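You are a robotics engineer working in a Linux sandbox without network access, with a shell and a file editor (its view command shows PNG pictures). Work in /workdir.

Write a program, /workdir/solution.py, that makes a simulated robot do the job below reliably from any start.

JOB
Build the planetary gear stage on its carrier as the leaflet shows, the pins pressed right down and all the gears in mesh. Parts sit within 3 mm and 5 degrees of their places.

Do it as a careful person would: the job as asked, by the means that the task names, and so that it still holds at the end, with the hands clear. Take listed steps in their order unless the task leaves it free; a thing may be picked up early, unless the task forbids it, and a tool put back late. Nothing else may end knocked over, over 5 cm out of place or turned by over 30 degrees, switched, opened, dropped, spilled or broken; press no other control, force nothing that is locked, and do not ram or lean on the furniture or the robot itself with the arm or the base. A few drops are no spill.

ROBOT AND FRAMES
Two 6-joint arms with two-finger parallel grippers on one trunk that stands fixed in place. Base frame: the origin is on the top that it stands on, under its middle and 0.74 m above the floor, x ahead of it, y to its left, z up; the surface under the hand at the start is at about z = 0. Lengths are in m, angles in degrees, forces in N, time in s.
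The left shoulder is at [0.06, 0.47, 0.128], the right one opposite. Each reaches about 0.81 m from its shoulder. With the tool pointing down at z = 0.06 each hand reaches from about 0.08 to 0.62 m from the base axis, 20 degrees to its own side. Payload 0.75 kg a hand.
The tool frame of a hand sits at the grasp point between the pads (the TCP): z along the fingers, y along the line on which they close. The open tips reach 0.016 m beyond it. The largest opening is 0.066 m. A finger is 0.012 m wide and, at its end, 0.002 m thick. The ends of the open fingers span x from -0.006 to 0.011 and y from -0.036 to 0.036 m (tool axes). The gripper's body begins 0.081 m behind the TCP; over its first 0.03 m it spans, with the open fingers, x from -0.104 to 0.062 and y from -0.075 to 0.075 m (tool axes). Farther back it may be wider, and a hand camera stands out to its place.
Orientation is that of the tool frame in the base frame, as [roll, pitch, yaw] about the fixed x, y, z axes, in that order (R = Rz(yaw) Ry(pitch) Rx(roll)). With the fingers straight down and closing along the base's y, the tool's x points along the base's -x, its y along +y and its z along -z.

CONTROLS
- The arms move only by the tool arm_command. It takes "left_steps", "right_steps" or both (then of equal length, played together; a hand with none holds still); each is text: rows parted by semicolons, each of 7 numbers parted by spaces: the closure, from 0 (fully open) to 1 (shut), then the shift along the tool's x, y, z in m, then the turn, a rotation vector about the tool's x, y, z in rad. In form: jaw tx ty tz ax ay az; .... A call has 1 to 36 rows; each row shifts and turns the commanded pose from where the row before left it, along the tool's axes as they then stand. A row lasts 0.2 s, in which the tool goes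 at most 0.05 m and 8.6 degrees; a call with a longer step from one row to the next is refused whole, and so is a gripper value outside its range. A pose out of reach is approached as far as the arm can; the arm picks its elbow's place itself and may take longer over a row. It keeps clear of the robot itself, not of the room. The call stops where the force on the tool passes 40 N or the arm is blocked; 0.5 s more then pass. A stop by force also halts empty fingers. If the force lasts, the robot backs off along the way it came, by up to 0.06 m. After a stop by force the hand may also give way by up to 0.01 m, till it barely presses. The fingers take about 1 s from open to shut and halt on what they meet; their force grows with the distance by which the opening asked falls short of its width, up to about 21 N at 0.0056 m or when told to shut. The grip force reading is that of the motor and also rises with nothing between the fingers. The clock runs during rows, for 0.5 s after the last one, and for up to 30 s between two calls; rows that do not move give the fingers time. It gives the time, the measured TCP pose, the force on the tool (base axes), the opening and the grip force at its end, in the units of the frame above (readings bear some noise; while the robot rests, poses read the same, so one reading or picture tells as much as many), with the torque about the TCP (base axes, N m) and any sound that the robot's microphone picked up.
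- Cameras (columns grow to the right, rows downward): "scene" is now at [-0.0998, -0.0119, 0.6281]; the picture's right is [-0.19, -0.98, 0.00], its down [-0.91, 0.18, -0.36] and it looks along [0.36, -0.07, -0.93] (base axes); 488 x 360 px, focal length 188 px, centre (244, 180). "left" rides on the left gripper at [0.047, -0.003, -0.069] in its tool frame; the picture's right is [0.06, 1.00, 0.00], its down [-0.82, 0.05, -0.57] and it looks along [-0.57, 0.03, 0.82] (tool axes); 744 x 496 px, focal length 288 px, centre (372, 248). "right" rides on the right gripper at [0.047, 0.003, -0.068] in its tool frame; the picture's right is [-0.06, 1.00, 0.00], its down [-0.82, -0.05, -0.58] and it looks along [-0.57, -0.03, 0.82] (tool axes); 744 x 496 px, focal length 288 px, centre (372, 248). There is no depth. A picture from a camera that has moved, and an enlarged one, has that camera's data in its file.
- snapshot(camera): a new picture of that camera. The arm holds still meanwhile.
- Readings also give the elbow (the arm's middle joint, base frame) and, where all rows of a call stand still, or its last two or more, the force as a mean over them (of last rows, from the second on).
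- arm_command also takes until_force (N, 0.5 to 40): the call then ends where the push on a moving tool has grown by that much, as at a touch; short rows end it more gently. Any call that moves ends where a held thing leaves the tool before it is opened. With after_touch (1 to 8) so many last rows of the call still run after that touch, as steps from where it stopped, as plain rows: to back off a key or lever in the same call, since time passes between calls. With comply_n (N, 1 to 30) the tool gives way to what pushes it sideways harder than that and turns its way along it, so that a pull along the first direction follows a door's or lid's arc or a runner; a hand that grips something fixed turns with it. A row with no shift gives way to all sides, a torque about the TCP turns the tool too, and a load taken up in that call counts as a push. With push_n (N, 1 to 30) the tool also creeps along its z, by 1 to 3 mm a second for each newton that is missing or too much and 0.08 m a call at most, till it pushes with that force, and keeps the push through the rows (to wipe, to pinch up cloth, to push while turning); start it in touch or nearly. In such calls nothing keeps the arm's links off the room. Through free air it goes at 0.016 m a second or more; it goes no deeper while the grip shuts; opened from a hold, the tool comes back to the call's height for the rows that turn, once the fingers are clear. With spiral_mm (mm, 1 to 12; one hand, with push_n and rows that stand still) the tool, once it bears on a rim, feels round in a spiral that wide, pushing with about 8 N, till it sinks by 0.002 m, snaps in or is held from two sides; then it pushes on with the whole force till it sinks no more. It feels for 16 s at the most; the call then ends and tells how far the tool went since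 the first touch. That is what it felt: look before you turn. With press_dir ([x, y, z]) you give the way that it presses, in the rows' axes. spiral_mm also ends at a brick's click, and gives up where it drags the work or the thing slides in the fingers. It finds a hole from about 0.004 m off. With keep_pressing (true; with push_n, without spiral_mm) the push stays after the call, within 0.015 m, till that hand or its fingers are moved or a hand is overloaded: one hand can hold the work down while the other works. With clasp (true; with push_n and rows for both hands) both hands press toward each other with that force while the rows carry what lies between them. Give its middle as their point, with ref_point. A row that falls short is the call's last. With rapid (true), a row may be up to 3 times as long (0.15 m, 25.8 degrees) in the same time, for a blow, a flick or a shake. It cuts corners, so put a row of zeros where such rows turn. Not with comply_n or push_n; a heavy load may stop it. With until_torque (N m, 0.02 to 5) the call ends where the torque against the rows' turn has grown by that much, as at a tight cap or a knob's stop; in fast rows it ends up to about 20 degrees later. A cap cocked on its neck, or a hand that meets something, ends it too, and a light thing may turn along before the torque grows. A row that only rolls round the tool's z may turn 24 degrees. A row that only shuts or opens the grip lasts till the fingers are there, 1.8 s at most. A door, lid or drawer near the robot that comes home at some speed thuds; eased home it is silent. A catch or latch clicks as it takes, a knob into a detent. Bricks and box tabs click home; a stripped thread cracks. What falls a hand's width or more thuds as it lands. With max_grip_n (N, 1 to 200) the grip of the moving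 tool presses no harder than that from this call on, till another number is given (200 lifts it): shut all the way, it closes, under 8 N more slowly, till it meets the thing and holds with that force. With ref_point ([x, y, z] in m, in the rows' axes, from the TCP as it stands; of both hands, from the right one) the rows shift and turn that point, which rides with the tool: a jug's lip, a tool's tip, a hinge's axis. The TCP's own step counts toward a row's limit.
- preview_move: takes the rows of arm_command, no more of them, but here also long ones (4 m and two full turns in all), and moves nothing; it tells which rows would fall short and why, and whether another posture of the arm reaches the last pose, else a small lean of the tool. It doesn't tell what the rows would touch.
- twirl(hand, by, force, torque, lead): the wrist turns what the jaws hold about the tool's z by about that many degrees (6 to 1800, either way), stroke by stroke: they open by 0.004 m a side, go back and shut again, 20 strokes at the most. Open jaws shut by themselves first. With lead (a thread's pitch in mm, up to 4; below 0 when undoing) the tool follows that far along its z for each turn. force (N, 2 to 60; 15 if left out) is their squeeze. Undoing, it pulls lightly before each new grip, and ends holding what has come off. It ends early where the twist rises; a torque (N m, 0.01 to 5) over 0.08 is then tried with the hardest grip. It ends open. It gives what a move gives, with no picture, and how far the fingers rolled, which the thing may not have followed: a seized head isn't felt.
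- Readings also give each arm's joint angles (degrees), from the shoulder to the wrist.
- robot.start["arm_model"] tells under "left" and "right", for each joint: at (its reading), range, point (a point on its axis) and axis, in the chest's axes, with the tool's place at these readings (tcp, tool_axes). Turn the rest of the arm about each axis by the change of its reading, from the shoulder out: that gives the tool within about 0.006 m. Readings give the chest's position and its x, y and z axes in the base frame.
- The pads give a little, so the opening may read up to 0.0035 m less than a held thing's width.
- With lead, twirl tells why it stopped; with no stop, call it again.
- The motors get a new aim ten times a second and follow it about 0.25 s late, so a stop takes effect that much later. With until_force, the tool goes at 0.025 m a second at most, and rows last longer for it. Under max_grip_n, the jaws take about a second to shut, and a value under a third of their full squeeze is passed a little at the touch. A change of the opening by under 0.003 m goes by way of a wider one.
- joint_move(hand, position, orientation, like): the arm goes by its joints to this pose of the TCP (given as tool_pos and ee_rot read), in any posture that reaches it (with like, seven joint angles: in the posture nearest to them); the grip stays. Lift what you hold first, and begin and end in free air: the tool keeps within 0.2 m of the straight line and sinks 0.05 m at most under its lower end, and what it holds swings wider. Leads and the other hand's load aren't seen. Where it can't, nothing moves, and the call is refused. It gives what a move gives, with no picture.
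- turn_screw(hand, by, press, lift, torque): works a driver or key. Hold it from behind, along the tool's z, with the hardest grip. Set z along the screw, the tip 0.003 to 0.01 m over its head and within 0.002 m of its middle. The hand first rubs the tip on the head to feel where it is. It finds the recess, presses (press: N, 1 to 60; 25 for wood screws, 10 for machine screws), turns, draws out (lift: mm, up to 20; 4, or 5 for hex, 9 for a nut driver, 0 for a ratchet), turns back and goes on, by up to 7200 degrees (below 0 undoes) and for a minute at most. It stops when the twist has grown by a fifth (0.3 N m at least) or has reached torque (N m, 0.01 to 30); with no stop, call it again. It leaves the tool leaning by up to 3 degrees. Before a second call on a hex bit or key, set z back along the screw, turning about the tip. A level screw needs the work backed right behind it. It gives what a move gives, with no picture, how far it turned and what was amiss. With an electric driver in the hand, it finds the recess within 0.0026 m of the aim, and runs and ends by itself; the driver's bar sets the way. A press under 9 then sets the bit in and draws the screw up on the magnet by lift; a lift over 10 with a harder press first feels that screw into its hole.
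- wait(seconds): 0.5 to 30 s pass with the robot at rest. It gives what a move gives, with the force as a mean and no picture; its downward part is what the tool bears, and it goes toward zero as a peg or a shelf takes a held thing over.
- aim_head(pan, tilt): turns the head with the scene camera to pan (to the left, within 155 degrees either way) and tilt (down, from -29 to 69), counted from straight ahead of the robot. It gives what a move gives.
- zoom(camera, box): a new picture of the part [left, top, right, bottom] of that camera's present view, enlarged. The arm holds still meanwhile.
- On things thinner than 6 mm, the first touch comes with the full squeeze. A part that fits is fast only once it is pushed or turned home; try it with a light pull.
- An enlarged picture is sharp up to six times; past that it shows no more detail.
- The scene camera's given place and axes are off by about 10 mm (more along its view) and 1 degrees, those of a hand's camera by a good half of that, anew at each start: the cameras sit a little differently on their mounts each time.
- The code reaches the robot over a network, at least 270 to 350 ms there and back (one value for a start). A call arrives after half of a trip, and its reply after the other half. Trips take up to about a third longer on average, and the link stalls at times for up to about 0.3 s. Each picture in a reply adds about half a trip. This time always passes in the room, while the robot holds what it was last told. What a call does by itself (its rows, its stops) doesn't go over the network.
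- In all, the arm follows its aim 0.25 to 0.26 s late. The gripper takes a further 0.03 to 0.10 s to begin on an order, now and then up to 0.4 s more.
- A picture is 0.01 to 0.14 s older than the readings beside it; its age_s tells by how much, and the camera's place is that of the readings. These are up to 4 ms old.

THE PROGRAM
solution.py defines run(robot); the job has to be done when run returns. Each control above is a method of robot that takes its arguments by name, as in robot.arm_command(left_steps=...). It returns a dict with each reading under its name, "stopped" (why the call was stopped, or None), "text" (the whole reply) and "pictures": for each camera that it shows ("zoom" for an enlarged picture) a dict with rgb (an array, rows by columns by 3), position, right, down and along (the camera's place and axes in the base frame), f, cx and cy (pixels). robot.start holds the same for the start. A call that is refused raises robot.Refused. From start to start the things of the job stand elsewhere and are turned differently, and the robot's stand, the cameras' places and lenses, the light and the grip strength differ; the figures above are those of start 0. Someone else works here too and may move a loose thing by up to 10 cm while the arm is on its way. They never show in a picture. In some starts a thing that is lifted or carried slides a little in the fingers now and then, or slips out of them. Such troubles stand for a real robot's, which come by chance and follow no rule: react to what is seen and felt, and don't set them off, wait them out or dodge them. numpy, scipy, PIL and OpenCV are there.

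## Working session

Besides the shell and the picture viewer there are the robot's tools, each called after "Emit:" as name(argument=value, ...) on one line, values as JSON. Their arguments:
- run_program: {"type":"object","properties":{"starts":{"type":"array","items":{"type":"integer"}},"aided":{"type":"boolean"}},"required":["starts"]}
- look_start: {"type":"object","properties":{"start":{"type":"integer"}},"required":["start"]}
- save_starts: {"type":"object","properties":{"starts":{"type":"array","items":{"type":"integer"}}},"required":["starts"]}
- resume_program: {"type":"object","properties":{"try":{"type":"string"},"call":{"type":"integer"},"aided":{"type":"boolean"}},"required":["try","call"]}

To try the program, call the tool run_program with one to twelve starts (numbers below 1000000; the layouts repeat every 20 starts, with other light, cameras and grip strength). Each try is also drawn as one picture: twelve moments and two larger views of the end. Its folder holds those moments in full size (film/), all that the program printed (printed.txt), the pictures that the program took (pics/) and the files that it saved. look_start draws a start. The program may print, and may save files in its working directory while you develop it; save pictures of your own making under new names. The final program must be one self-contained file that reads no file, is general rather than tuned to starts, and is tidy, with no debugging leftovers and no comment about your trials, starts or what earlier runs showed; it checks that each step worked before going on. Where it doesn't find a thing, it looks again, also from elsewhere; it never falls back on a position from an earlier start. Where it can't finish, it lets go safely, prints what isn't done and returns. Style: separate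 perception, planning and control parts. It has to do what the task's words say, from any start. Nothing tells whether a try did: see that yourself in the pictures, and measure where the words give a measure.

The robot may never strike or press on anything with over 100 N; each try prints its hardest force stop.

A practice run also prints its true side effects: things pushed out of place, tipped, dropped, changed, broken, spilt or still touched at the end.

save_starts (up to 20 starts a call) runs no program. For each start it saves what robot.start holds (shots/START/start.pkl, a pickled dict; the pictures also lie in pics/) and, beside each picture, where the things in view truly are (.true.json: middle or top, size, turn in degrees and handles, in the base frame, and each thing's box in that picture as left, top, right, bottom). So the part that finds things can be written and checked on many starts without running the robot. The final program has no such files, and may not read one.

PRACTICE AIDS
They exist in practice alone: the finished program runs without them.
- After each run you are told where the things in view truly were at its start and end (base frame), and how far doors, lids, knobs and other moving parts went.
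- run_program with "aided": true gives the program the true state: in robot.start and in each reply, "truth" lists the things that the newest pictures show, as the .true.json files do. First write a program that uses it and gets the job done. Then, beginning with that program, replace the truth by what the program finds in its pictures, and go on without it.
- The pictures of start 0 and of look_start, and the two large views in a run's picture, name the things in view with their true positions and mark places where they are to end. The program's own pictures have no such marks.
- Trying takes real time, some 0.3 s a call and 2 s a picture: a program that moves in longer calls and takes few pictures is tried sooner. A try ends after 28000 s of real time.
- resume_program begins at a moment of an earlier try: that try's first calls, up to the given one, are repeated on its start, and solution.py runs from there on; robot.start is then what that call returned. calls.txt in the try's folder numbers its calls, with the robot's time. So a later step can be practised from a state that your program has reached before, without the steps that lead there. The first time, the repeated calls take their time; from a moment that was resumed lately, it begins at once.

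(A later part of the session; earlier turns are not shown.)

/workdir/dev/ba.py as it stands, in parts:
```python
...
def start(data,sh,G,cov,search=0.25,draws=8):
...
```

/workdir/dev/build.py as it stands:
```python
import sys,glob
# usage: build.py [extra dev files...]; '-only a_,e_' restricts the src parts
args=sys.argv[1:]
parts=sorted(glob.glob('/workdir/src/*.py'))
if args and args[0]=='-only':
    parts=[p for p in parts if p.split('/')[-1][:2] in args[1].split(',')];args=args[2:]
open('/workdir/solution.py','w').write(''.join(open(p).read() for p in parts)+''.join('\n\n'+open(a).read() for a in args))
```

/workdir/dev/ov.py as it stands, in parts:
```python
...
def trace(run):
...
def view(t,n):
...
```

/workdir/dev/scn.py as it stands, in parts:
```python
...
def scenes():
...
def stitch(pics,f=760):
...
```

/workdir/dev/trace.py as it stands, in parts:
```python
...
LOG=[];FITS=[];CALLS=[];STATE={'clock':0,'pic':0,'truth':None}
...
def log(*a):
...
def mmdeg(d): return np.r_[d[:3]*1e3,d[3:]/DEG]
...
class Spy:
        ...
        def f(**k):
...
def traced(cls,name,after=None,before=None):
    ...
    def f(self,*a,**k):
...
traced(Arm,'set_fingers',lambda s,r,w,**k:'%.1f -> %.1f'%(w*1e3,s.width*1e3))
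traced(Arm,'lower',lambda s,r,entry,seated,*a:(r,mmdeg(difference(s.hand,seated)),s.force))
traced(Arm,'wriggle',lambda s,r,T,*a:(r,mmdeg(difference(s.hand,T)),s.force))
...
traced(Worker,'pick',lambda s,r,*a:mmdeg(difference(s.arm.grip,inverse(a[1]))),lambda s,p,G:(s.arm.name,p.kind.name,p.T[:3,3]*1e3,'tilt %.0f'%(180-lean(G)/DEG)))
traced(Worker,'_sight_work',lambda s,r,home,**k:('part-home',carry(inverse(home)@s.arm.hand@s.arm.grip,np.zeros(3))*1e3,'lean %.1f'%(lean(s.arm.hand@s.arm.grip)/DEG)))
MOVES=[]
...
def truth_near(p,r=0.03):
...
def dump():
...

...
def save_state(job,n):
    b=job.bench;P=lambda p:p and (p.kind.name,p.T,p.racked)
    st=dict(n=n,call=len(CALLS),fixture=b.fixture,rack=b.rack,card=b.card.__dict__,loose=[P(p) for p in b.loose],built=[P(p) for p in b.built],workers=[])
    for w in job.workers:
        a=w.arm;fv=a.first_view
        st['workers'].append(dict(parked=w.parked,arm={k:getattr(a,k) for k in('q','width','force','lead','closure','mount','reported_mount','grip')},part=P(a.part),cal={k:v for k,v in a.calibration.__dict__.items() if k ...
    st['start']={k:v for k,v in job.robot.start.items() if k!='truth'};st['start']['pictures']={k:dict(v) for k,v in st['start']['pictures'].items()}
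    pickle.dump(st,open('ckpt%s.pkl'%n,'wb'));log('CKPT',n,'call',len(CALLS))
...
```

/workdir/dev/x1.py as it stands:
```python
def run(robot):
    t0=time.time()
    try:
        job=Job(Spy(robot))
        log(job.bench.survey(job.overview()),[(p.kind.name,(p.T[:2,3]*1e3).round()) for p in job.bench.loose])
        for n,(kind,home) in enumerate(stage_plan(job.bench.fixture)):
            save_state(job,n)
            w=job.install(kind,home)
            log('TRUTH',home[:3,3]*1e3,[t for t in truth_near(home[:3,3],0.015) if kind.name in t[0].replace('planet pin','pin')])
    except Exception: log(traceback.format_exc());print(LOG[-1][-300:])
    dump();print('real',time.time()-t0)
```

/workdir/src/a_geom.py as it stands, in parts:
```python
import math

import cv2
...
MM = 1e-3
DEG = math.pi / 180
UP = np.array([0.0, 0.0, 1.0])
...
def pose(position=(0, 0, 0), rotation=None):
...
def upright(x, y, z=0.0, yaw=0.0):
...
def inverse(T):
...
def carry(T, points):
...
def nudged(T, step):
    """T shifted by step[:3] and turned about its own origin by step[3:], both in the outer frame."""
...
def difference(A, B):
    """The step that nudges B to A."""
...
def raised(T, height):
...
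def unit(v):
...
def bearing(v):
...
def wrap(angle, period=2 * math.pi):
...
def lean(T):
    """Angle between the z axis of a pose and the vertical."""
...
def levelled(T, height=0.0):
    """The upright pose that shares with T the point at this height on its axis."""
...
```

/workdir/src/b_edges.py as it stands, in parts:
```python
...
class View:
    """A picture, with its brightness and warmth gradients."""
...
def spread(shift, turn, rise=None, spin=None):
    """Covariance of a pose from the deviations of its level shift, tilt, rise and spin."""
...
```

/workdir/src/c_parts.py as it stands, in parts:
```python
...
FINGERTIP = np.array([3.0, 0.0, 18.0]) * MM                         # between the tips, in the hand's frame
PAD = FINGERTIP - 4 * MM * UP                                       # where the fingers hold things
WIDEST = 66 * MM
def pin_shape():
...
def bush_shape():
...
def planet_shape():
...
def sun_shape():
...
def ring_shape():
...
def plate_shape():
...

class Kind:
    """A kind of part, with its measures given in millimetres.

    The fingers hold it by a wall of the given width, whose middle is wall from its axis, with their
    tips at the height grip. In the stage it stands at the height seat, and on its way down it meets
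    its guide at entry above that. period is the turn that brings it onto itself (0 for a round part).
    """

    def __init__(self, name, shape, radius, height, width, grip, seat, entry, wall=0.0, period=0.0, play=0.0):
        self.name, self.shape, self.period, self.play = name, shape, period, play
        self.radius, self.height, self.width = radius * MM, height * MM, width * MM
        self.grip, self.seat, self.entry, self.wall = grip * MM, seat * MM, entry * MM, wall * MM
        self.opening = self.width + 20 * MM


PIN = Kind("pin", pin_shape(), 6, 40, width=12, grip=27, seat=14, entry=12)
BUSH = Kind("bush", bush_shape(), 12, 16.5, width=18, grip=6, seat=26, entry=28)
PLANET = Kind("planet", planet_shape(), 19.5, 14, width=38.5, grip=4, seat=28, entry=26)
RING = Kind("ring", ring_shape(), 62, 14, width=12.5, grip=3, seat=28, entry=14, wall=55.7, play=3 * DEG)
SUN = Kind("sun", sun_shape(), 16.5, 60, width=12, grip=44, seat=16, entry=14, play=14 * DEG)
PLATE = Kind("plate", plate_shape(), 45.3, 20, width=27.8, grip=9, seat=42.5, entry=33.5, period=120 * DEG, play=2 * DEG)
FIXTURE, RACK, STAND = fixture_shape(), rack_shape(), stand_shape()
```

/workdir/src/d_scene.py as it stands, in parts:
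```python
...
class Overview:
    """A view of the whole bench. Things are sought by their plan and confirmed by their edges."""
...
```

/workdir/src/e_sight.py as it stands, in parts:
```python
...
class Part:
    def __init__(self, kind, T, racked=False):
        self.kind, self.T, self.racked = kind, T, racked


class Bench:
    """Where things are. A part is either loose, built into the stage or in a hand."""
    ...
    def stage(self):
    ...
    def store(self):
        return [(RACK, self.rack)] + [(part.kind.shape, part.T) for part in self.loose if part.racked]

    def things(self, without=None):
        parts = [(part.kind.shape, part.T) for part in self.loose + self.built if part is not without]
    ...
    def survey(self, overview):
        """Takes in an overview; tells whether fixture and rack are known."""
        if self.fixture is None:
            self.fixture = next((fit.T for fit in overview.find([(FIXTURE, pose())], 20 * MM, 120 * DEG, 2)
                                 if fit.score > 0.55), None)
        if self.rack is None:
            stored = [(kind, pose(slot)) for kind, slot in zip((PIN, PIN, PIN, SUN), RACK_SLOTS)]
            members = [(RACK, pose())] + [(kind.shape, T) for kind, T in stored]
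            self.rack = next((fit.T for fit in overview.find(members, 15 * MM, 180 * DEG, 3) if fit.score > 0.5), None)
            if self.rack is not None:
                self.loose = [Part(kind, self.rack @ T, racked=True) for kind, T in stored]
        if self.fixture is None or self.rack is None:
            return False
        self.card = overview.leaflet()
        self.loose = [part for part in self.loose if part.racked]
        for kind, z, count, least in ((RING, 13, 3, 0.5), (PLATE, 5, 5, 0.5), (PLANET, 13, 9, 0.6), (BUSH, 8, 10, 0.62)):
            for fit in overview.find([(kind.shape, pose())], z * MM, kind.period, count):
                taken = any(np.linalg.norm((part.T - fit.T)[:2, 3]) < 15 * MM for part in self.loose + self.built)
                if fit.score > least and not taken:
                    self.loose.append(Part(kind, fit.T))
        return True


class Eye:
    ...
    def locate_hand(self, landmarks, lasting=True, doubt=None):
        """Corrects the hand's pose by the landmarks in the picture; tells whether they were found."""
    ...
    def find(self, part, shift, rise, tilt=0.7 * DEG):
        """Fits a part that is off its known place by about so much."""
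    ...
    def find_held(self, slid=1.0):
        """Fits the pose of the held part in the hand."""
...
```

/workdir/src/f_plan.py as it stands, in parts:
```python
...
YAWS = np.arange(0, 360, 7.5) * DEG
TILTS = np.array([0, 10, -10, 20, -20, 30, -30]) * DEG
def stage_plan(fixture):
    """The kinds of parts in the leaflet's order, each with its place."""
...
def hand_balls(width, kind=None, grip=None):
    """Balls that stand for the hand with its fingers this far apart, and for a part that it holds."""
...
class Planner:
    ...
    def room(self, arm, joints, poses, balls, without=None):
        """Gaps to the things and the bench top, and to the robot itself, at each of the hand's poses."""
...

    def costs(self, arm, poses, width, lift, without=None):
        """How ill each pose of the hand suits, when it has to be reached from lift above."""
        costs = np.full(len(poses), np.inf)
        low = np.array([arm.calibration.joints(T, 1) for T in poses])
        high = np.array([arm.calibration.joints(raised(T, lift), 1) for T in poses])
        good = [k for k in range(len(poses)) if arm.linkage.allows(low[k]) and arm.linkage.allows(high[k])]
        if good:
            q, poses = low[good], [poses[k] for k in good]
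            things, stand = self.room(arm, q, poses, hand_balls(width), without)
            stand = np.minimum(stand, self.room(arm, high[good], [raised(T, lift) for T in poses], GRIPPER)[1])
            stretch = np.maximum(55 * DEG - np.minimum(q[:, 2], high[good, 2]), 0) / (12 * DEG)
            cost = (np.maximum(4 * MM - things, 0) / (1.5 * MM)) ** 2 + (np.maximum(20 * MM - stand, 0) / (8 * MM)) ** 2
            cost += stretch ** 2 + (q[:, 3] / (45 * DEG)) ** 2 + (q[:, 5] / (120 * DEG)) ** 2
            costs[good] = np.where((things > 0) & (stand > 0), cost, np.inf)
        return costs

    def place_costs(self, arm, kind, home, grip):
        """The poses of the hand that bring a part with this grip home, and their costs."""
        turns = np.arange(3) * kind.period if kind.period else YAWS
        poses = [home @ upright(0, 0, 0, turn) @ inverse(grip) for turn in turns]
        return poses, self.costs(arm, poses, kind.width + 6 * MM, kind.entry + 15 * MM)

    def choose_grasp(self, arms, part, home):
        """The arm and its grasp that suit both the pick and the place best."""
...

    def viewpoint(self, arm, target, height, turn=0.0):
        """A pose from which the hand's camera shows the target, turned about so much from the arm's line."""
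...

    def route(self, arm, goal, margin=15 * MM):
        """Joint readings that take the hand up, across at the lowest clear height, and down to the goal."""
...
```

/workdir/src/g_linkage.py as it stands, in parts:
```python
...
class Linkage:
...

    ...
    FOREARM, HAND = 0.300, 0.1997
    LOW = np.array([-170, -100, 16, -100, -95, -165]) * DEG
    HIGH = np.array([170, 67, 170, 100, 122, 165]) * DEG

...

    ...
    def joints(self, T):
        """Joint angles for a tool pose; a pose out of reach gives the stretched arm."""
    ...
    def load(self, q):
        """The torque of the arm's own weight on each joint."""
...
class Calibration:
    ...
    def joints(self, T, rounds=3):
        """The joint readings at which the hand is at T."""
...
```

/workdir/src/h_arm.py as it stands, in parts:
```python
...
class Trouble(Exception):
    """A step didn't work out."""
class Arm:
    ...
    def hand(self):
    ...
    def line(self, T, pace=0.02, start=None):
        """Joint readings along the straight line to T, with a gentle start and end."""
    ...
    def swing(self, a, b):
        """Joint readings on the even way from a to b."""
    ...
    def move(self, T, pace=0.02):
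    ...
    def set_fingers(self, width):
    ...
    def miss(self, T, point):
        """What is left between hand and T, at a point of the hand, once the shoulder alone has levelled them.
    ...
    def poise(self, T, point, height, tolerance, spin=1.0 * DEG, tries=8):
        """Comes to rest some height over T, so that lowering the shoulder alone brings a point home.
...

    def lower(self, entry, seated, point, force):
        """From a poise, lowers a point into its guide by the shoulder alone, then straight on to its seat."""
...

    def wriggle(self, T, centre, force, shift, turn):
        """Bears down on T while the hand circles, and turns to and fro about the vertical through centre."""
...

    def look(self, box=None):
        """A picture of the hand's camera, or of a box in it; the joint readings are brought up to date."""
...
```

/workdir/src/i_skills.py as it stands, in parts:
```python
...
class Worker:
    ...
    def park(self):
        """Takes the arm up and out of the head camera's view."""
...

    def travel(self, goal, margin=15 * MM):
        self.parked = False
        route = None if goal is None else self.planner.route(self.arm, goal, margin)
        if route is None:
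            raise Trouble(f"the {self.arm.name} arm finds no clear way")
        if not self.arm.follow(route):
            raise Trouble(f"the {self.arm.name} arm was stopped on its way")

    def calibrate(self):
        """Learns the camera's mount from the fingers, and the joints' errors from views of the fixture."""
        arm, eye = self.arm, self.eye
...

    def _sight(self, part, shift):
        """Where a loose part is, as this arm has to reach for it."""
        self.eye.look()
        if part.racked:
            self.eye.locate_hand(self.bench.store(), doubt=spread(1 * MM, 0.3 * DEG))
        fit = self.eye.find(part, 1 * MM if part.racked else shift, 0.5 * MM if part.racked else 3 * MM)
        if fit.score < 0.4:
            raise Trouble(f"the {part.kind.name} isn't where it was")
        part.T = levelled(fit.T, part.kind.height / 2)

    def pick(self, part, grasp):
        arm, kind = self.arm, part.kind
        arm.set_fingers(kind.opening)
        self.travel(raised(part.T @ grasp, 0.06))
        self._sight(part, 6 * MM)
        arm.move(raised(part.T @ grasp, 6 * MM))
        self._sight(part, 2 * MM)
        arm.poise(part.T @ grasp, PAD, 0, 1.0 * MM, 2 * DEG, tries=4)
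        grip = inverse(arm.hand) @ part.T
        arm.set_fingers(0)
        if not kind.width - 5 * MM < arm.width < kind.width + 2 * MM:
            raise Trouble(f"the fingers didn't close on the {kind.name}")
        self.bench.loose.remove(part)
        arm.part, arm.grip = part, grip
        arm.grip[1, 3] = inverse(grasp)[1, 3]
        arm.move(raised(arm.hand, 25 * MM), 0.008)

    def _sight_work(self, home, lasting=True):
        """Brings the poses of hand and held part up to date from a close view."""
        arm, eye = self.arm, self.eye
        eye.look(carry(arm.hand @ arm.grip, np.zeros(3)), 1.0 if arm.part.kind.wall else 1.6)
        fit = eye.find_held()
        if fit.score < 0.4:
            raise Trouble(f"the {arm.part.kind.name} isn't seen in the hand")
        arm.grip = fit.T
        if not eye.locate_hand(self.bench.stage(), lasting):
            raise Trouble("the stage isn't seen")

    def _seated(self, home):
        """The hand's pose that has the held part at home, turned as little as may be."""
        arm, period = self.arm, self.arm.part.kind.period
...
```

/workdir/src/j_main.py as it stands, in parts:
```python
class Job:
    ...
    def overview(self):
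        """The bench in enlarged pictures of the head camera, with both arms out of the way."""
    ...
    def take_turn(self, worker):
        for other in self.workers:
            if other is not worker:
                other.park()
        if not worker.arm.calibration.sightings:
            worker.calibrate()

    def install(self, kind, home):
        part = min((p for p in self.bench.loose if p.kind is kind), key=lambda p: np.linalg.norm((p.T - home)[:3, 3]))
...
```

```bash
cd /workdir; python3 - <<'E'
def edit(p,pairs):
    s=open(p).read()
    for a,b in pairs:
        assert a in s,(p,a);s=s.replace(a,b)
    open(p,'w').write(s)
def swap(p,start,end,new):
    s=open(p).read();a=s.index(start);b=s.index(end,a) if end else len(s)
    open(p,'w').write(s[:a]+new+s[b:])
swap('src/c_parts.py','class Kind:','FIXTURE, RACK, STAND','''class Kind:
    """A kind of part, with its measures given in millimetres.

    The fingers hold it by a wall of the given width, whose middle is wall from its axis, with their
    tips at the height grip. In the stage it stands at the height seat; on its way down it has to find
    its guides at the heights gates above that, if need be by turning to and fro by play. period is the
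    turn that brings it onto itself (0 for a round part).
    """

    def __init__(self, name, shape, radius, height, width, grip, seat, gates, wall=0.0, period=0.0, play=0.0):
        self.name, self.shape, self.period, self.play = name, shape, period, play
        self.radius, self.height, self.width = radius * MM, height * MM, width * MM
        self.grip, self.seat, self.wall = grip * MM, seat * MM, wall * MM
        self.gates = [gate * MM for gate in gates]
        self.opening = self.width + 20 * MM
        self.hover = max(self.gates[0], 54 * MM - self.seat if name == "planet" else 0) + 12 * MM


PIN = Kind("pin", pin_shape(), 6, 40, width=12, grip=24, seat=14, gates=[12])
BUSH = Kind("bush", bush_shape(), 12, 16.5, width=18, grip=6, seat=26, gates=[28])
PLANET = Kind("planet", planet_shape(), 19.5, 14, width=38.5, grip=4, seat=28, gates=[14.5])
RING = Kind("ring", ring_shape(), 62, 14, width=12.5, grip=3, seat=28, gates=[14], wall=55.7, play=3 * DEG)
SUN = Kind("sun", sun_shape(), 16.5, 60, width=12, grip=42, seat=16, gates=[14, 10], play=14 * DEG)
PLATE = Kind("plate", plate_shape(), 45.3, 20, width=27.8, grip=9, seat=42.5, gates=[33.5, 11.5],
             period=120 * DEG, play=2 * DEG)
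''')
edit('src/c_parts.py',[('''seat, gates, wall=0.0,''','''seat, hover, gates, wall=0.0,'''),
('''        self.hover = max(self.gates[0], 54 * MM - self.seat if name == "planet" else 0) + 12 * MM\n''',''),
('self.grip, self.seat, self.wall = grip * MM, seat * MM, wall * MM','self.grip, self.seat, self.hover, self.wall = grip * MM, seat * MM, hover * MM, wall * MM'),
('seat=14, gates','seat=14, hover=24, gates'),('seat=26, gates','seat=26, hover=40, gates'),('seat=28, gates=[14.5]','seat=28, hover=37, gates=[14.5]'),
('seat=28, gates=[14], wall=55.7, play','seat=28, hover=26, gates=[14], wall=55.7,\n            play'),('seat=16, gates','seat=16, hover=26, gates'),('seat=42.5, gates','seat=42.5, hover=45, gates'),
('''In the stage it stands at the height seat; on its way down it has to find
    its guides at the heights gates above that, if need be by turning to and fro by play. period is the
    turn that brings it onto itself (0 for a round part).''','''In the stage it stands at the height seat. It is clear of all at hover
    above that, and on its way down it has to find its guides at the heights gates, if need be by
    turning to and fro by play. period is the turn that brings it onto itself (0 for a round part).''')])

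edit('src/e_sight.py',[('''    def __init__(self, kind, T, racked=False):
        self.kind, self.T, self.racked = kind, T, racked''','''    """A part at the pose T. It rests on the "bench", in the "rack" or in the "stage"."""

    def __init__(self, kind, T, rest="bench"):
        self.kind, self.T, self.rest = kind, T, rest'''),
('for part in self.loose if part.racked]\n\n','for part in self.loose if part.rest == "rack"]\n\n'),
('racked=True) for kind','"rack") for kind'),
('self.loose = [part for part in self.loose if part.racked]','self.loose = [part for part in self.loose if part.rest != "bench"]')])

swap('src/f_plan.py','    def place_costs','    def viewpoint','''    def choose_grasp(self, arms, parts, home):
        """The arm, the part and the grasp that suit both the pick and the place best."""
        kind, best = parts[0].kind, (np.inf, None, None, None)
        for tilt in TILTS:
            leaning = (abs(tilt) / (10 * DEG)) ** 1.5
            grasps = [grasp(kind, yaw, tilt) for yaw in YAWS]
            for arm in arms if leaning < best[0] else ():
                homes = self.costs(arm, [home @ G for G in grasps], kind.width + 6 * MM, kind.hover)
                homes = np.tile(homes.reshape(3, -1).min(0), 3) if kind.period else homes.min()
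                for part in parts if leaning + np.min(homes) < best[0] else ():
                    costs = leaning + homes + self.costs(arm, [part.T @ G for G in grasps], kind.opening, 0.06, part)
                    costs += 4 * np.linalg.norm((part.T[:3, 3] - arm.linkage.shoulder)[:2])
                    if costs.min() < best[0]:
                        best = (costs.min(), arm, part, grasps[costs.argmin()])
        return best[1:]

    def choose_place(self, arm, home):
        """The pose of the hand that suits best for bringing its part home."""
        kind = arm.part.kind
        turns = np.arange(3) * kind.period if kind.period else YAWS
        poses = [home @ upright(0, 0, 0, turn) @ inverse(arm.grip) for turn in turns]
        costs = self.costs(arm, poses, kind.width + 6 * MM, kind.hover, overlap=4 * MM)
        return poses[costs.argmin()] if np.isfinite(costs.min()) else None

''')
edit('src/f_plan.py',[('def costs(self, arm, poses, width, lift, without=None):','def costs(self, arm, poses, width, lift, without=None, overlap=0.0):'),
('''            stretch = np.maximum(55 * DEG - np.minimum(q[:, 2], high[good, 2]), 0) / (12 * DEG)
''','''            stretch = np.maximum(55 * DEG - np.minimum(q[:, 2], high[good, 2]), 0) / (12 * DEG)
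            cramp = np.maximum(20 * DEG - np.minimum(q - arm.linkage.LOW, arm.linkage.HIGH - q).min(1), 0) / (7 * DEG)
'''),('cost += stretch ** 2 +','cost += stretch ** 2 + cramp ** 2 +'),('np.where((things > 0) & (stand > 0), cost, np.inf)','np.where(np.minimum(things, stand) > -overlap, cost, np.inf)')])
edit('src/g_linkage.py',[('-95, -165]','-95, -170]'),('122, 165]','122, 170]')])

swap('src/h_arm.py','    def lower(self','    def wriggle','''    def dip(self, T, point):
        """Lowers a point of the hand to its height at T by the shoulder alone."""
        turn = self.miss(T, point)[1]
        shares = (0.25, 0.45, 0.6, 0.72, 0.82, 0.91, 1)
        return self.follow([self.q + np.eye(6)[1] * turn * share for share in shares], np.zeros(len(shares)))

    def lower(self, T, force=0.0):
        """Goes slowly down to T, and bears on it with a force."""
        path = self.line(T, 0.005) + [self.calibration.joints(T)]
        return self.follow(path, force * np.linspace(0, 1, len(path)) ** 2)

''')

swap('src/i_skills.py','    def travel(self','    def calibrate','''    def travel(self, goal, margin=15 * MM):
        self.parked = False
        routes = () if goal is None else (self.planner.route(self.arm, goal, gap) for gap in (margin, 4 * MM))
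        route = next((route for route in routes if route is not None), None)
        if route is None:
            raise Trouble(f"the {self.arm.name} arm finds no clear way")
        if not self.arm.follow(route):
            raise Trouble(f"the {self.arm.name} arm was stopped on its way")

''')
swap('src/i_skills.py','    def _sight(self',None,'''    def _sight(self, part, shift):
        """Finds where a loose part is, as this arm has to reach for it."""
        self.eye.look()
        if part.rest != "bench":
            self.eye.locate_hand(self.bench.store() if part.rest == "rack" else self.bench.stage(),
                                 doubt=spread(1 * MM, 0.3 * DEG))
        fit = self.eye.find(part, 1 * MM if part.rest == "rack" else shift, 0.5 * MM if part.rest == "rack" else 3 * MM)
        if fit.score < 0.42:
            self.bench.loose.remove(part)
            raise Trouble(f"the {part.kind.name} isn't where it was")
        part.T = levelled(fit.T, part.kind.height / 2)

    def holds(self):
        """Whether the fingers are shut on their part."""
        arm = self.arm
        return arm.part is not None and arm.part.kind.width - 5 * MM < arm.width < arm.part.kind.width + 3 * MM

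    def pick(self, part, grasp):
        arm, kind = self.arm, part.kind
        arm.set_fingers(kind.opening)
        self.travel(raised(part.T @ grasp, 0.06))
        self._sight(part, 6 * MM)
        if not arm.move(raised(part.T @ grasp, 6 * MM)):
            raise Trouble(f"the hand was stopped on its way to the {kind.name}")
        self._sight(part, 2 * MM)
        arm.poise(part.T @ grasp, PAD, 0, 1.2 * MM, 2 * DEG, tries=4)
        arm.part, arm.grip = part, inverse(arm.hand) @ part.T
        arm.grip[1, 3] = inverse(grasp)[1, 3]
        self.bench.loose.remove(part)
        arm.set_fingers(0)
        if not (self.holds() and arm.move(raised(arm.hand, 25 * MM), 0.008) and self.holds()):
            raise Trouble(f"the {kind.name} wasn't picked up")

    def _sight_work(self, landmarks, lasting):
        """Brings the poses of hand and held part up to date from a close view."""
        arm, eye, kind = self.arm, self.eye, self.arm.part.kind
        eye.look(carry(arm.hand @ arm.grip, np.zeros(3)), 1.0 if kind.wall else 1.6)
        fit = eye.find_held()
        if fit.score < 0.45:
            raise Trouble(f"the {kind.name} isn't seen in the hand")
        arm.grip = fit.T
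        if not eye.locate_hand(landmarks, lasting):
            raise Trouble(f"the place for the {kind.name} isn't seen")

    def _seated(self, home):
        """The hand's pose that has the held part at home, turned as little as may be."""
        arm, period = self.arm, self.arm.part.kind.period
        turn = bearing((inverse(home) @ levelled(arm.hand @ arm.grip))[:3, 0])
        return home @ upright(0, 0, 0, round(turn / period) * period if period else turn) @ inverse(arm.grip)

    def _aim(self, home, landmarks):
        """Poises the held part over its first guide; gives the hand's pose for the seated part."""
        arm, kind = self.arm, self.arm.part.kind
        spin = 1 * DEG if kind.period else 3 * DEG
        for k in range(5):
            self._sight_work(landmarks, lasting=k < 2)
            seated, foot = self._seated(home), arm.grip[:3, 3]
            entry = raised(seated, kind.gates[0] - 1 * MM)
            if k and arm.poise(entry, foot, 4 * MM, (0.8 + 0.15 * k) * MM, 1.5 * spin, tries=0):
                break
            arm.poise(entry, foot, 4 * MM, 0.7 * MM, spin, tries=4)
        return seated

    def _short_of(self, seated):
        foot = self.arm.grip[:3, 3]
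        return carry(self.arm.hand, foot)[2] - carry(seated, foot)[2]

    def _work_down(self, seated, height):
        """Wriggles the part until it is no more than this height over its seat; tells whether it is."""
        arm = self.arm
        for force, shift in ((2.5, 1.5 * MM), (3.5, 2.5 * MM)):
            if self.holds() and self._short_of(seated) > height:
                arm.wriggle(raised(seated, self._short_of(seated) - 1 * MM), carry(seated, arm.grip[:3, 3]),
                            force, shift, arm.part.kind.play)
        return self.holds() and self._short_of(seated) <= height

    def _feed(self, seated):
        """Feels the part into one guide after the other, never far beyond where it can stop."""
        arm, gates = self.arm, self.arm.part.kind.gates
        for gate in gates:
            if gate == gates[0]:
                arm.dip(raised(seated, gate - 6 * MM), arm.grip[:3, 3])
            elif self._short_of(seated) > gate - 4 * MM:
                arm.lower(raised(seated, gate - 6 * MM))
            if not self._work_down(seated, gate - 3 * MM):
                return False
        arm.lower(seated, 3.0)
        self._work_down(seated, 2 * MM)
        return self.holds() and self._short_of(seated) < gates[-1] - 5 * MM

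    def place(self, home, landmarks):
        arm, kind = self.arm, self.arm.part.kind
        goal = self.planner.choose_place(arm, home)
        self.travel(None if goal is None else raised(goal, kind.hover), 10 * MM)
        for _ in range(4):
            seated = self._aim(home, landmarks)
            arm.heard = ""
            if self._feed(seated):
                break
            if not self.holds():
                raise Trouble(f"the {kind.name} slipped out of the fingers")
            arm.move(raised(seated, kind.gates[0] + 6 * MM), 0.008)
        else:
            raise Trouble(f"the {kind.name} doesn't go down")
        if kind is PIN and arm.part.rest == "stage" and "snap" not in arm.heard:
            arm.wriggle(seated, home[:3, 3], 7.0, 1 * MM, 5 * DEG)

    def release(self):
        """Lets go of the part and rises until the fingertips are over it."""
        arm, kind = self.arm, self.arm.part.kind
        arm.follow([arm.q])
        arm.set_fingers(kind.width + 6 * MM)
        part, arm.part = arm.part, None
        part.T = arm.hand @ arm.grip
        arm.move(raised(arm.hand, max(kind.hover, kind.height + 12 * MM) - kind.grip), 0.008)
        return part

    def inspect(self, part, home):
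        """Looks at a part that was let go in the stage; tells whether it sits in its place."""
        self.arm.set_fingers(min(part.kind.opening + 10 * MM, WIDEST))
        self.eye.look(home[:3, 3], 1.0 if part.kind.wall else 1.6)
        self.eye.locate_hand(self.bench.stage(), lasting=False)
        turn = wrap(bearing((inverse(home) @ part.T)[:3, 0]), 2 * math.pi) if not part.kind.period else 0
        part.T = home
        fit = self.eye.find(part, 0.3 * MM, 3 * MM, 2 * DEG)
        part.T = fit.T
        off = carry(inverse(home) @ fit.T, UP * part.kind.height / 2) - UP * part.kind.height / 2
        return fit.score > 0.42 and np.linalg.norm(off) < 2.5 * MM and lean(fit.T) < 4 * DEG

    def press(self, pin):
        """Presses a pin down with the shut fingertips until it snaps."""
        arm = self.arm
        top = carry(pin.T, UP * pin.kind.height)
        touch = pose(top, arm.hand[:3, :3]) @ pose(-FINGERTIP)
        arm.move(raised(touch, 8 * MM), 0.008)
        arm.set_fingers(0)
        arm.poise(touch, FINGERTIP, 3 * MM, 1.0 * MM, 5 * DEG, tries=4)
        arm.dip(raised(touch, -2 * MM), FINGERTIP)
        for force in (8.0, 14.0, 20.0):
            if "snap" not in arm.heard:
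                touch = raised(touch, carry(arm.hand, FINGERTIP)[2] - carry(touch, FINGERTIP)[2])
                arm.follow([arm.calibration.joints(touch)] * 6, force * np.array([0.5, 0.7, 0.9, 1, 1, 1]))
        arm.follow([arm.q])
        arm.move(raised(arm.hand, 12 * MM), 0.008)
''')
edit('src/i_skills.py',[("        turn = wrap(bearing((inverse(home) @ part.T)[:3, 0]), 2 * math.pi) if not part.kind.period else 0\n","")])
swap('src/j_main.py','    def install',None,'''    def fetch(self, kind, home):
        """Has one of the arms pick up a part of this kind."""
        if not any(part.kind is kind for part in self.bench.loose):
            self.bench.survey(self.overview())
        parts = [part for part in self.bench.loose if part.kind is kind]
        parts = [part for part in parts if part.rest == "stage"] or parts
        if not parts:
            raise Trouble(f"no loose {kind.name} is found")
        arm, part, grasp = self.planner.choose_grasp([w.arm for w in self.workers], parts, home)
        if arm is None:
            raise Trouble(f"neither arm can take a {kind.name} to its place")
        worker = next(w for w in self.workers if w.arm is arm)
        if self.take_turn(worker):
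            return self.fetch(kind, home)
        worker.pick(part, grasp)
        return worker

    def install(self, kind, home):
        worker = next((w for w in self.workers if w.holds()), None) or self.fetch(kind, home)
        worker.arm.part.rest = "stage"
        worker.place(home, self.bench.stage())
        part = worker.release()
        seated = worker.inspect(part, home)
        if kind is PIN and not (seated and "snap" in worker.arm.heard):
            worker.press(part)
            seated = worker.inspect(part, home)
        if not seated:
            self.bench.loose.append(part)
            raise Trouble(f"the {kind.name} doesn't sit in its place")
        part.T = home
        self.bench.built.append(part)

    def recover(self):
        """After trouble: an arm that has lost its part opens, and the bench is looked over anew."""
        if any(worker.holds() for worker in self.workers):
            return
        for worker in self.workers:
            if worker.arm.part is not None:
                worker.arm.set_fingers(worker.arm.width + 10 * MM)
                worker.arm.part = None
        self.bench.survey(self.overview())

    def step(self, kind, home):
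        for _ in range(4):
            try:
                return self.install(kind, home)
            except Trouble as trouble:
                print(f"Trying again: {trouble}.")
                self.recover()
        raise Trouble(f"the {kind.name} couldn't be fitted")
''')
edit('src/j_main.py',[('''        for other in self.workers:
            if other is not worker:
                other.park()
        if not worker.arm.calibration.sightings:
            worker.calibrate()
''','''        """Makes room for an arm; tells whether it had to be calibrated first."""
        for other in self.workers:
            if other is not worker:
                other.park()
        if len(worker.arm.calibration.sightings) >= 3:
            return False
        worker.calibrate()
        return True
''')])
edit('dev/trace.py',[("traced(Arm,'lower',lambda s,r,entry,seated,*a:(r,mmdeg(difference(s.hand,seated)),s.force))","traced(Arm,'lower',lambda s,r,T,*a:(r,mmdeg(difference(s.hand,T)),s.force))\ntraced(Arm,'dip',lambda s,r,T,*a:(r,mmdeg(difference(s.hand,T)),s.force))\ntraced(Worker,'inspect',lambda s,r,p,home:(r,mmdeg(difference(p.T,home))))\ntraced(Worker,'press',lambda s,r,p:s.arm.heard)\ntraced(Job,'install',None,lambda s,k,h:(k.name,h[:3,3]*1e3))\ntraced(Bench,'survey',lambda s,r,o:[(p.kind.name,(p.T[:2,3]*1e3).round().tolist()) for p in s.loose])"),
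("traced(Worker,'_sight_work',lambda s,r,home,**k:('part-home',carry(inverse(home)@s.arm.hand@s.arm.grip,np.zeros(3))*1e3,'lean %.1f'%(lean(s.arm.hand@s.arm.grip)/DEG)))","traced(Worker,'_sight_work',lambda s,r,*a,**k:('foot',(s.arm.hand@s.arm.grip)[:3,3]*1e3,'lean %.1f'%(lean(s.arm.hand@s.arm.grip)/DEG)))"),
('p.racked','p.rest')])
open('dev/x1.py','w').write('''def run(robot):
    t0=time.time();n=-1
    try:
        job=Job(Spy(robot))
        job.bench.survey(job.overview())
        for n,(kind,home) in enumerate(stage_plan(job.bench.fixture)):
            save_state(job,n)
            job.step(kind,home)
            log('TRUTH',home[:3,3]*1e3,[t for t in truth_near(home[:3,3],0.015) if kind.name in t[0].replace('planet pin','pin')])
        for w in job.workers: w.park()
    except Exception: log(traceback.format_exc());print(n,LOG[-1][-150:])
    dump();print('real %.0f'%(time.time()-t0))
''')
E
cat > dev/dry.py <<'E'
# kinematic dry run of the planner on the true layouts
from lib import *
import json
g=load('a_','b_','c_','d_','e_','f_','g_','h_','i_','j_');globals().update(g)
np.set_printoptions(precision=2,suppress=True,linewidth=220)
NAMES={'flanged bronze bush':BUSH,'planet gear':PLANET,'ring gear':RING,'carrier plate':PLATE}
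def world(n,rng):
    class R: start=pickle.load(open(f'/workdir/shots/{n}/start.pkl','rb'));Refused=Exception
    job=Job(R);W=pickle.load(open('/workdir/dev/layouts.pkl','rb'))[n];b=job.bench
    b.fixture,b.rack=W['fixture'],W['rack'];b.card.__dict__.update(W['card']);b.loose=[Part({k.name:k for k in(PIN,BUSH,PLANET,RING,SUN,PLATE)}[k],T,r) for k,T,r in W['loose']]
    for w in job.workers:
        a=w.arm;a.calibration.values[:6]=rng.normal(0,[1,1,1,1.5,2,3])*DEG;a.calibration.sightings=[0]*3
        def follow(path,push=None,a=a):
            if len(path): a.q=path[-1]
            return True
        a.follow=follow
    return job
if __name__=='__main__':
  for n in map(int,sys.argv[2:]) if sys.argv[2:] else range(20):
    rng=np.random.default_rng(n+100*int(sys.argv[1]));job=world(n,rng);line='%d:'%n;t0=time.time()
    try:
        for w in job.workers: w.park()
        for kind,home in stage_plan(job.bench.fixture):
            arm,part,G=job.planner.choose_grasp([w.arm for w in job.workers],[p for p in job.bench.loose if p.kind is kind],home)
            if arm is None: raise Trouble('no grasp '+kind.name)
            w=[w for w in job.workers if w.arm is arm][0];job.take_turn(w);arm.width=kind.opening
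            w.travel(raised(part.T@G,0.06));c0=job.planner.costs(arm,[part.T@G],kind.opening,0.06,part)[0]
            arm.part,arm.grip=part,nudged(inverse(G),rng.normal(0,[1,0,1,10,20,10])*MM);job.bench.loose.remove(part);arm.width=kind.width;arm.move(raised(part.T@G,0.025))
            goal=job.planner.choose_place(arm,home)
            if goal is None: raise Trouble('no place '+kind.name)
            c1=job.planner.costs(arm,[goal],kind.width+6*MM,kind.hover,overlap=4*MM)[0]
            w.travel(raised(goal,kind.hover),10*MM);arm.part=None;part.T=home;job.bench.built.append(part)
            line+=' %s%s%.0f(%.0f,%.0f)'%(kind.name[:3],arm.name[0].upper(),180-lean(G)/DEG,c0,c1)
        for w in job.workers: w.park()
    except Trouble as t: line+=' !!! %s'%t
    print(line,'%.0fs'%(time.time()-t0),flush=True)
E
cat > dev/mklay.py <<'E'
from scn import scenes
from lib import *
g=load('a_','b_','c_','d_','e_');globals().update(g)
W={}
for i,full,pics,th in scenes():
    b=Bench();b.survey(Overview(View(stitch(pics))))
    W[i%20]=dict(fixture=b.fixture,rack=b.rack,card=b.card.__dict__,loose=[(p.kind.name,p.T,p.rest) for p in b.loose]);print(i,len(b.loose),end='; ')
pickle.dump(W,open('layouts.pkl','wb'))
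E
cd dev; time python3 mklay.py; (python3 dry.py 0 0 1 2 3 4 5 6 7 8 9 > /tmp/d0 2>&1 &); python3 dry.py 0 10 11 12 13 14 15 16 17 18 19; sleep 15; cat /tmp/d0
```

```text
100 12; 101 12; 102 12; 103 12; 104 12; 105 12; 106 12; 107 12; 108 12; 109 12; 110 12; 111 12; 112 12; 113 12; 114 12; 115 12; 116 12; 117 12; 118 12; 119 12; 10: pinR0(0,0) pinR0(0,0) pinR0(0,0) busL0(0,0) busL10(0,0) busL10(1,0) plaR0(0,0) plaR0(0,0) plaR0(0,0) rinL0(1,1) sunR0(0,0) plaL0(0,0) 9s
11: pinR0(0,0) pinR0(0,0) pinR0(0,0) busL0(0,0) busL0(0,0) busL0(0,0) plaR0(0,0) plaR0(0,1) plaR10(2,0) rinL0(1,0) sunR0(0,0) plaL0(0,0) 8s
12: pinR0(0,0) pinR0(0,0) pinR0(0,0) busL0(0,0) busL0(0,0) busL0(0,1) plaR0(0,0) plaR0(0,0) plaR0(0,0) rinL0(1,2) sunR0(0,0) plaL0(0,0) 5s
13: pinR0(0,0) pinR0(0,0) pinR0(0,0) busL0(0,0) busL0(0,0) busL0(0,0) plaR0(0,0) plaR0(0,0) plaR0(0,0) rinL0(1,2) sunR0(0,0) plaL0(0,0) 7s
14: pinR0(0,0) pinR0(0,0) pinR0(0,0) busL0(0,0) busL0(0,0) busL10(1,0) plaR0(0,0) plaR0(0,0) plaR0(0,0) rinL0(1,0) sunR0(0,0) plaL0(0,0) 7s
15: pinR0(0,0) pinR0(0,0) pinR0(0,0) busL0(0,0) busL0(0,0) busL0(0,0) plaR0(0,0) plaR0(0,0) plaR0(0,0) rinL0(1,3) sunR0(0,0) plaL0(0,0) 8s
16: !!! the left arm finds no clear way 3s
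17: pinR0(0,0) pinR0(0,0) pinR0(0,0) busL0(0,0) busL0(0,0) busL0(0,1) plaR0(0,0) plaR0(0,0) plaR0(0,0) rinL0(1,0) sunR0(0,0) plaL0(0,0) 7s
18: pinR0(0,0) pinR0(0,0) pinR0(0,0) busL0(0,0) busL0(0,0) busL0(0,1) plaR0(0,0) plaR0(0,0) plaR0(0,0) rinL0(1,2) sunR0(0,0) plaL0(0,0) 7s
19: pinR0(0,0) pinR0(0,0) pinR0(0,0) busL0(0,0) busL0(0,0) busL0(0,0) plaR0(0,0) plaR0(0,0) plaR0(2,0) rinL0(1,2) sunR0(0,0) plaL0(0,0) 7s
0: pinR0(0,0) pinR0(0,0) pinR0(0,0) busL0(0,0) busL0(0,0) busL0(0,0) plaR0(0,0) plaR0(0,0) plaR0(1,0) rinL0(1,1) sunR0(0,0) plaL0(0,0) 7s
1: pinR0(0,0) pinR0(0,0) pinR0(0,0) busL0(0,0) busL0(0,0) busL0(0,1) plaR0(0,0) plaR0(0,0) plaR10(2,0) rinL0(1,2) sunR0(0,0) plaL0(0,0) 9s
2: pinR0(0,0) pinR0(0,0) pinR0(0,0) busL0(0,0) busL0(0,0) busL0(0,0) plaR0(0,0) plaR0(1,1) plaR0(0,0) rinL0(1,0) sunR0(0,0) plaL0(0,0) 8s
3: pinR0(0,0) pinR0(0,0) pinR0(0,0) busL0(0,0) busL0(0,0) busL10(1,0) plaR0(0,0) plaR0(0,0) plaR0(0,0) rinL0(1,3) sunR0(0,0) plaL0(0,0) 8s
4: pinR0(0,0) pinR0(0,0) pinR0(0,0) busL0(0,0) busL0(0,0) busL10(1,0) plaR0(0,0) plaR0(0,0) plaR10(1,0) rinL0(1,2) sunR0(0,0) plaL0(0,0) 8s
5: pinR0(0,0) pinR0(0,0) pinR0(0,0) busL0(0,0) busL0(0,0) busL0(1,0) plaR0(0,0) plaR0(0,0) plaR0(0,0) rinL0(1,0) sunR0(0,0) plaL10(0,0) 8s
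6: pinR0(0,0) pinR0(0,0) pinR0(0,0) busL0(0,0) busL0(0,0) busL10(1,0) plaR0(0,0) plaR0(0,0) plaR0(1,0) rinL0(1,0) sunR0(0,0) plaL0(0,0) 8s
7: pinR0(0,0) pinR0(0,0) pinR0(0,0) busL0(0,0) busL0(0,0) busL10(1,0) plaR0(0,0) plaR0(0,0) plaR0(1,0) rinL0(1,2) sunR0(0,0) plaL0(0,0) 7s
8: pinR0(0,0) pinR0(0,0) pinR0(0,0) busL0(0,0) busL0(0,0) busL0(0,0) plaR0(0,0) plaR0(0,0) plaR0(0,0) rinL0(1,0) sunR0(0,0) plaL0(0,0) 6s
9: pinR0(0,0) pinR0(0,1) pinR0(0,0) busL0(0,0) busL0(0,0) busL0(0,0) plaR0(1,0) plaR0(0,0) plaR0(0,0) rinL0(1,0) sunR0(0,0) plaL0(0,0) 7s
real	1m28.411s
user	1m28.389s
sys	0m0.940s
```

```bash
cd /workdir; cat > dev/ed.py <<'E'
def edit(p,pairs):
    p='/workdir/'+p;s=open(p).read()
    for a,b in pairs:
        assert a in s,(p,a);s=s.replace(a,b)
    open(p,'w').write(s)
def swap(p,start,end,new):
    p='/workdir/'+p;s=open(p).read();a=s.index(start);b=s.index(end,a) if end else len(s)
    open(p,'w').write(s[:a]+new+s[b:])
E
cd dev; python3 - <<'E'
from ed import *
swap('src/f_plan.py','    def route(',None,'''    def route(self, arm, goal, margin):
        """Joint readings that take the hand up, across at the lowest clear height, and down to the goal.

        On the way across the arm may tuck itself in, and swerve away from the robot's stand.
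        """
        balls = hand_balls(arm.width) if arm.part is None else hand_balls(arm.width, arm.part.kind, arm.grip)
        ends = [arm.hand, goal]
        options = itertools.product(np.arange(0, 0.3, 0.015), (0, 0.05, 0.1, 0.16), (0, 0.04, 0.09))
        for rise, tuck, swerve in sorted(options, key=lambda option: np.dot(option, (1, 0.5, 0.5))):
            height = min(T[2, 3] for T in ends) + rise
            tops = [raised(T, max(height - T[2, 3], 0)) for T in ends]
            outs = [(T[:3, 3] - arm.linkage.shoulder) * [1, 1, 0] for T in tops]
            shifts = [[swerve, 0, 0] - unit(out) * np.clip(np.linalg.norm(out) - 0.25, 0, tuck) for out in outs]
            between = [nudged(T, np.r_[shift, 0, 0, 0]) for T, shift in zip(tops, shifts)]
            stops = [arm.calibration.joints(T, 2) for T in (tops[0], *between, tops[1])]
            if not all(map(arm.linkage.allows, stops)):
                continue
            across = [q for a, b in zip(stops, stops[1:]) for q in arm.swing(a, b)] or stops[-1:]
            things, stand = self.room(arm, across, [arm.calibration.hand(q) for q in across], balls)
            if things.min() > margin and stand.min() > min(stand[0], stand[-1], 12 * MM) - 2 * MM:
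                return arm.line(tops[0]) + across + arm.line(goal, start=tops[1])
        return None
''')
edit('src/a_geom.py',[('import math\n','import itertools\nimport math\n')])
E
for s in 0 1 2; do python3 dry.py $s 16; done; python3 dry.py 1 3 5
```

```text
16: pinL10(0,0) pinL10(0,1) pinL0(1,0) busR0(0,0) busR0(0,0) busR0(0,0) plaR0(1,0) plaL10(1,1) plaL0(0,0) rinR0(1,0) sunL10(0,0) plaR10(0,0) 10s
16: pinL10(0,0) pinL10(0,3) pinL0(1,0) busR0(0,0) busR0(0,0) busR0(0,0) plaL10(1,0) plaR0(1,0) plaL0(0,0) rinR0(1,1) sunL10(0,0) plaR10(0,0) 10s
16: pinL10(0,0) pinL10(0,2) pinL0(1,0) busR0(0,0) busR0(0,0) busR0(0,0) plaR0(1,0) plaL10(1,3) plaL0(0,0) rinR0(1,2) sunL10(0,0) plaR10(0,0) 10s
3: pinR0(0,0) pinR0(0,0) pinR0(0,0) busL0(0,0) busL0(0,0) busL10(1,0) plaR0(0,0) plaR0(1,0) plaR0(1,0) rinL0(1,2) sunR0(0,0) plaL0(0,0) 8s
5: pinR0(0,0) pinR0(0,0) pinR0(0,0) busL0(0,0) busL0(0,0) busL0(0,0) plaR0(0,0) plaR0(0,1) plaR0(0,0) rinL0(1,0) sunR0(0,0) plaL0(1,0) 8s
```

```bash
cd /workdir; python3 dev/build.py dev/trace.py dev/x1.py; python3 -m pyflakes solution.py 2>/dev/null | head
```

```text
(no output)
```

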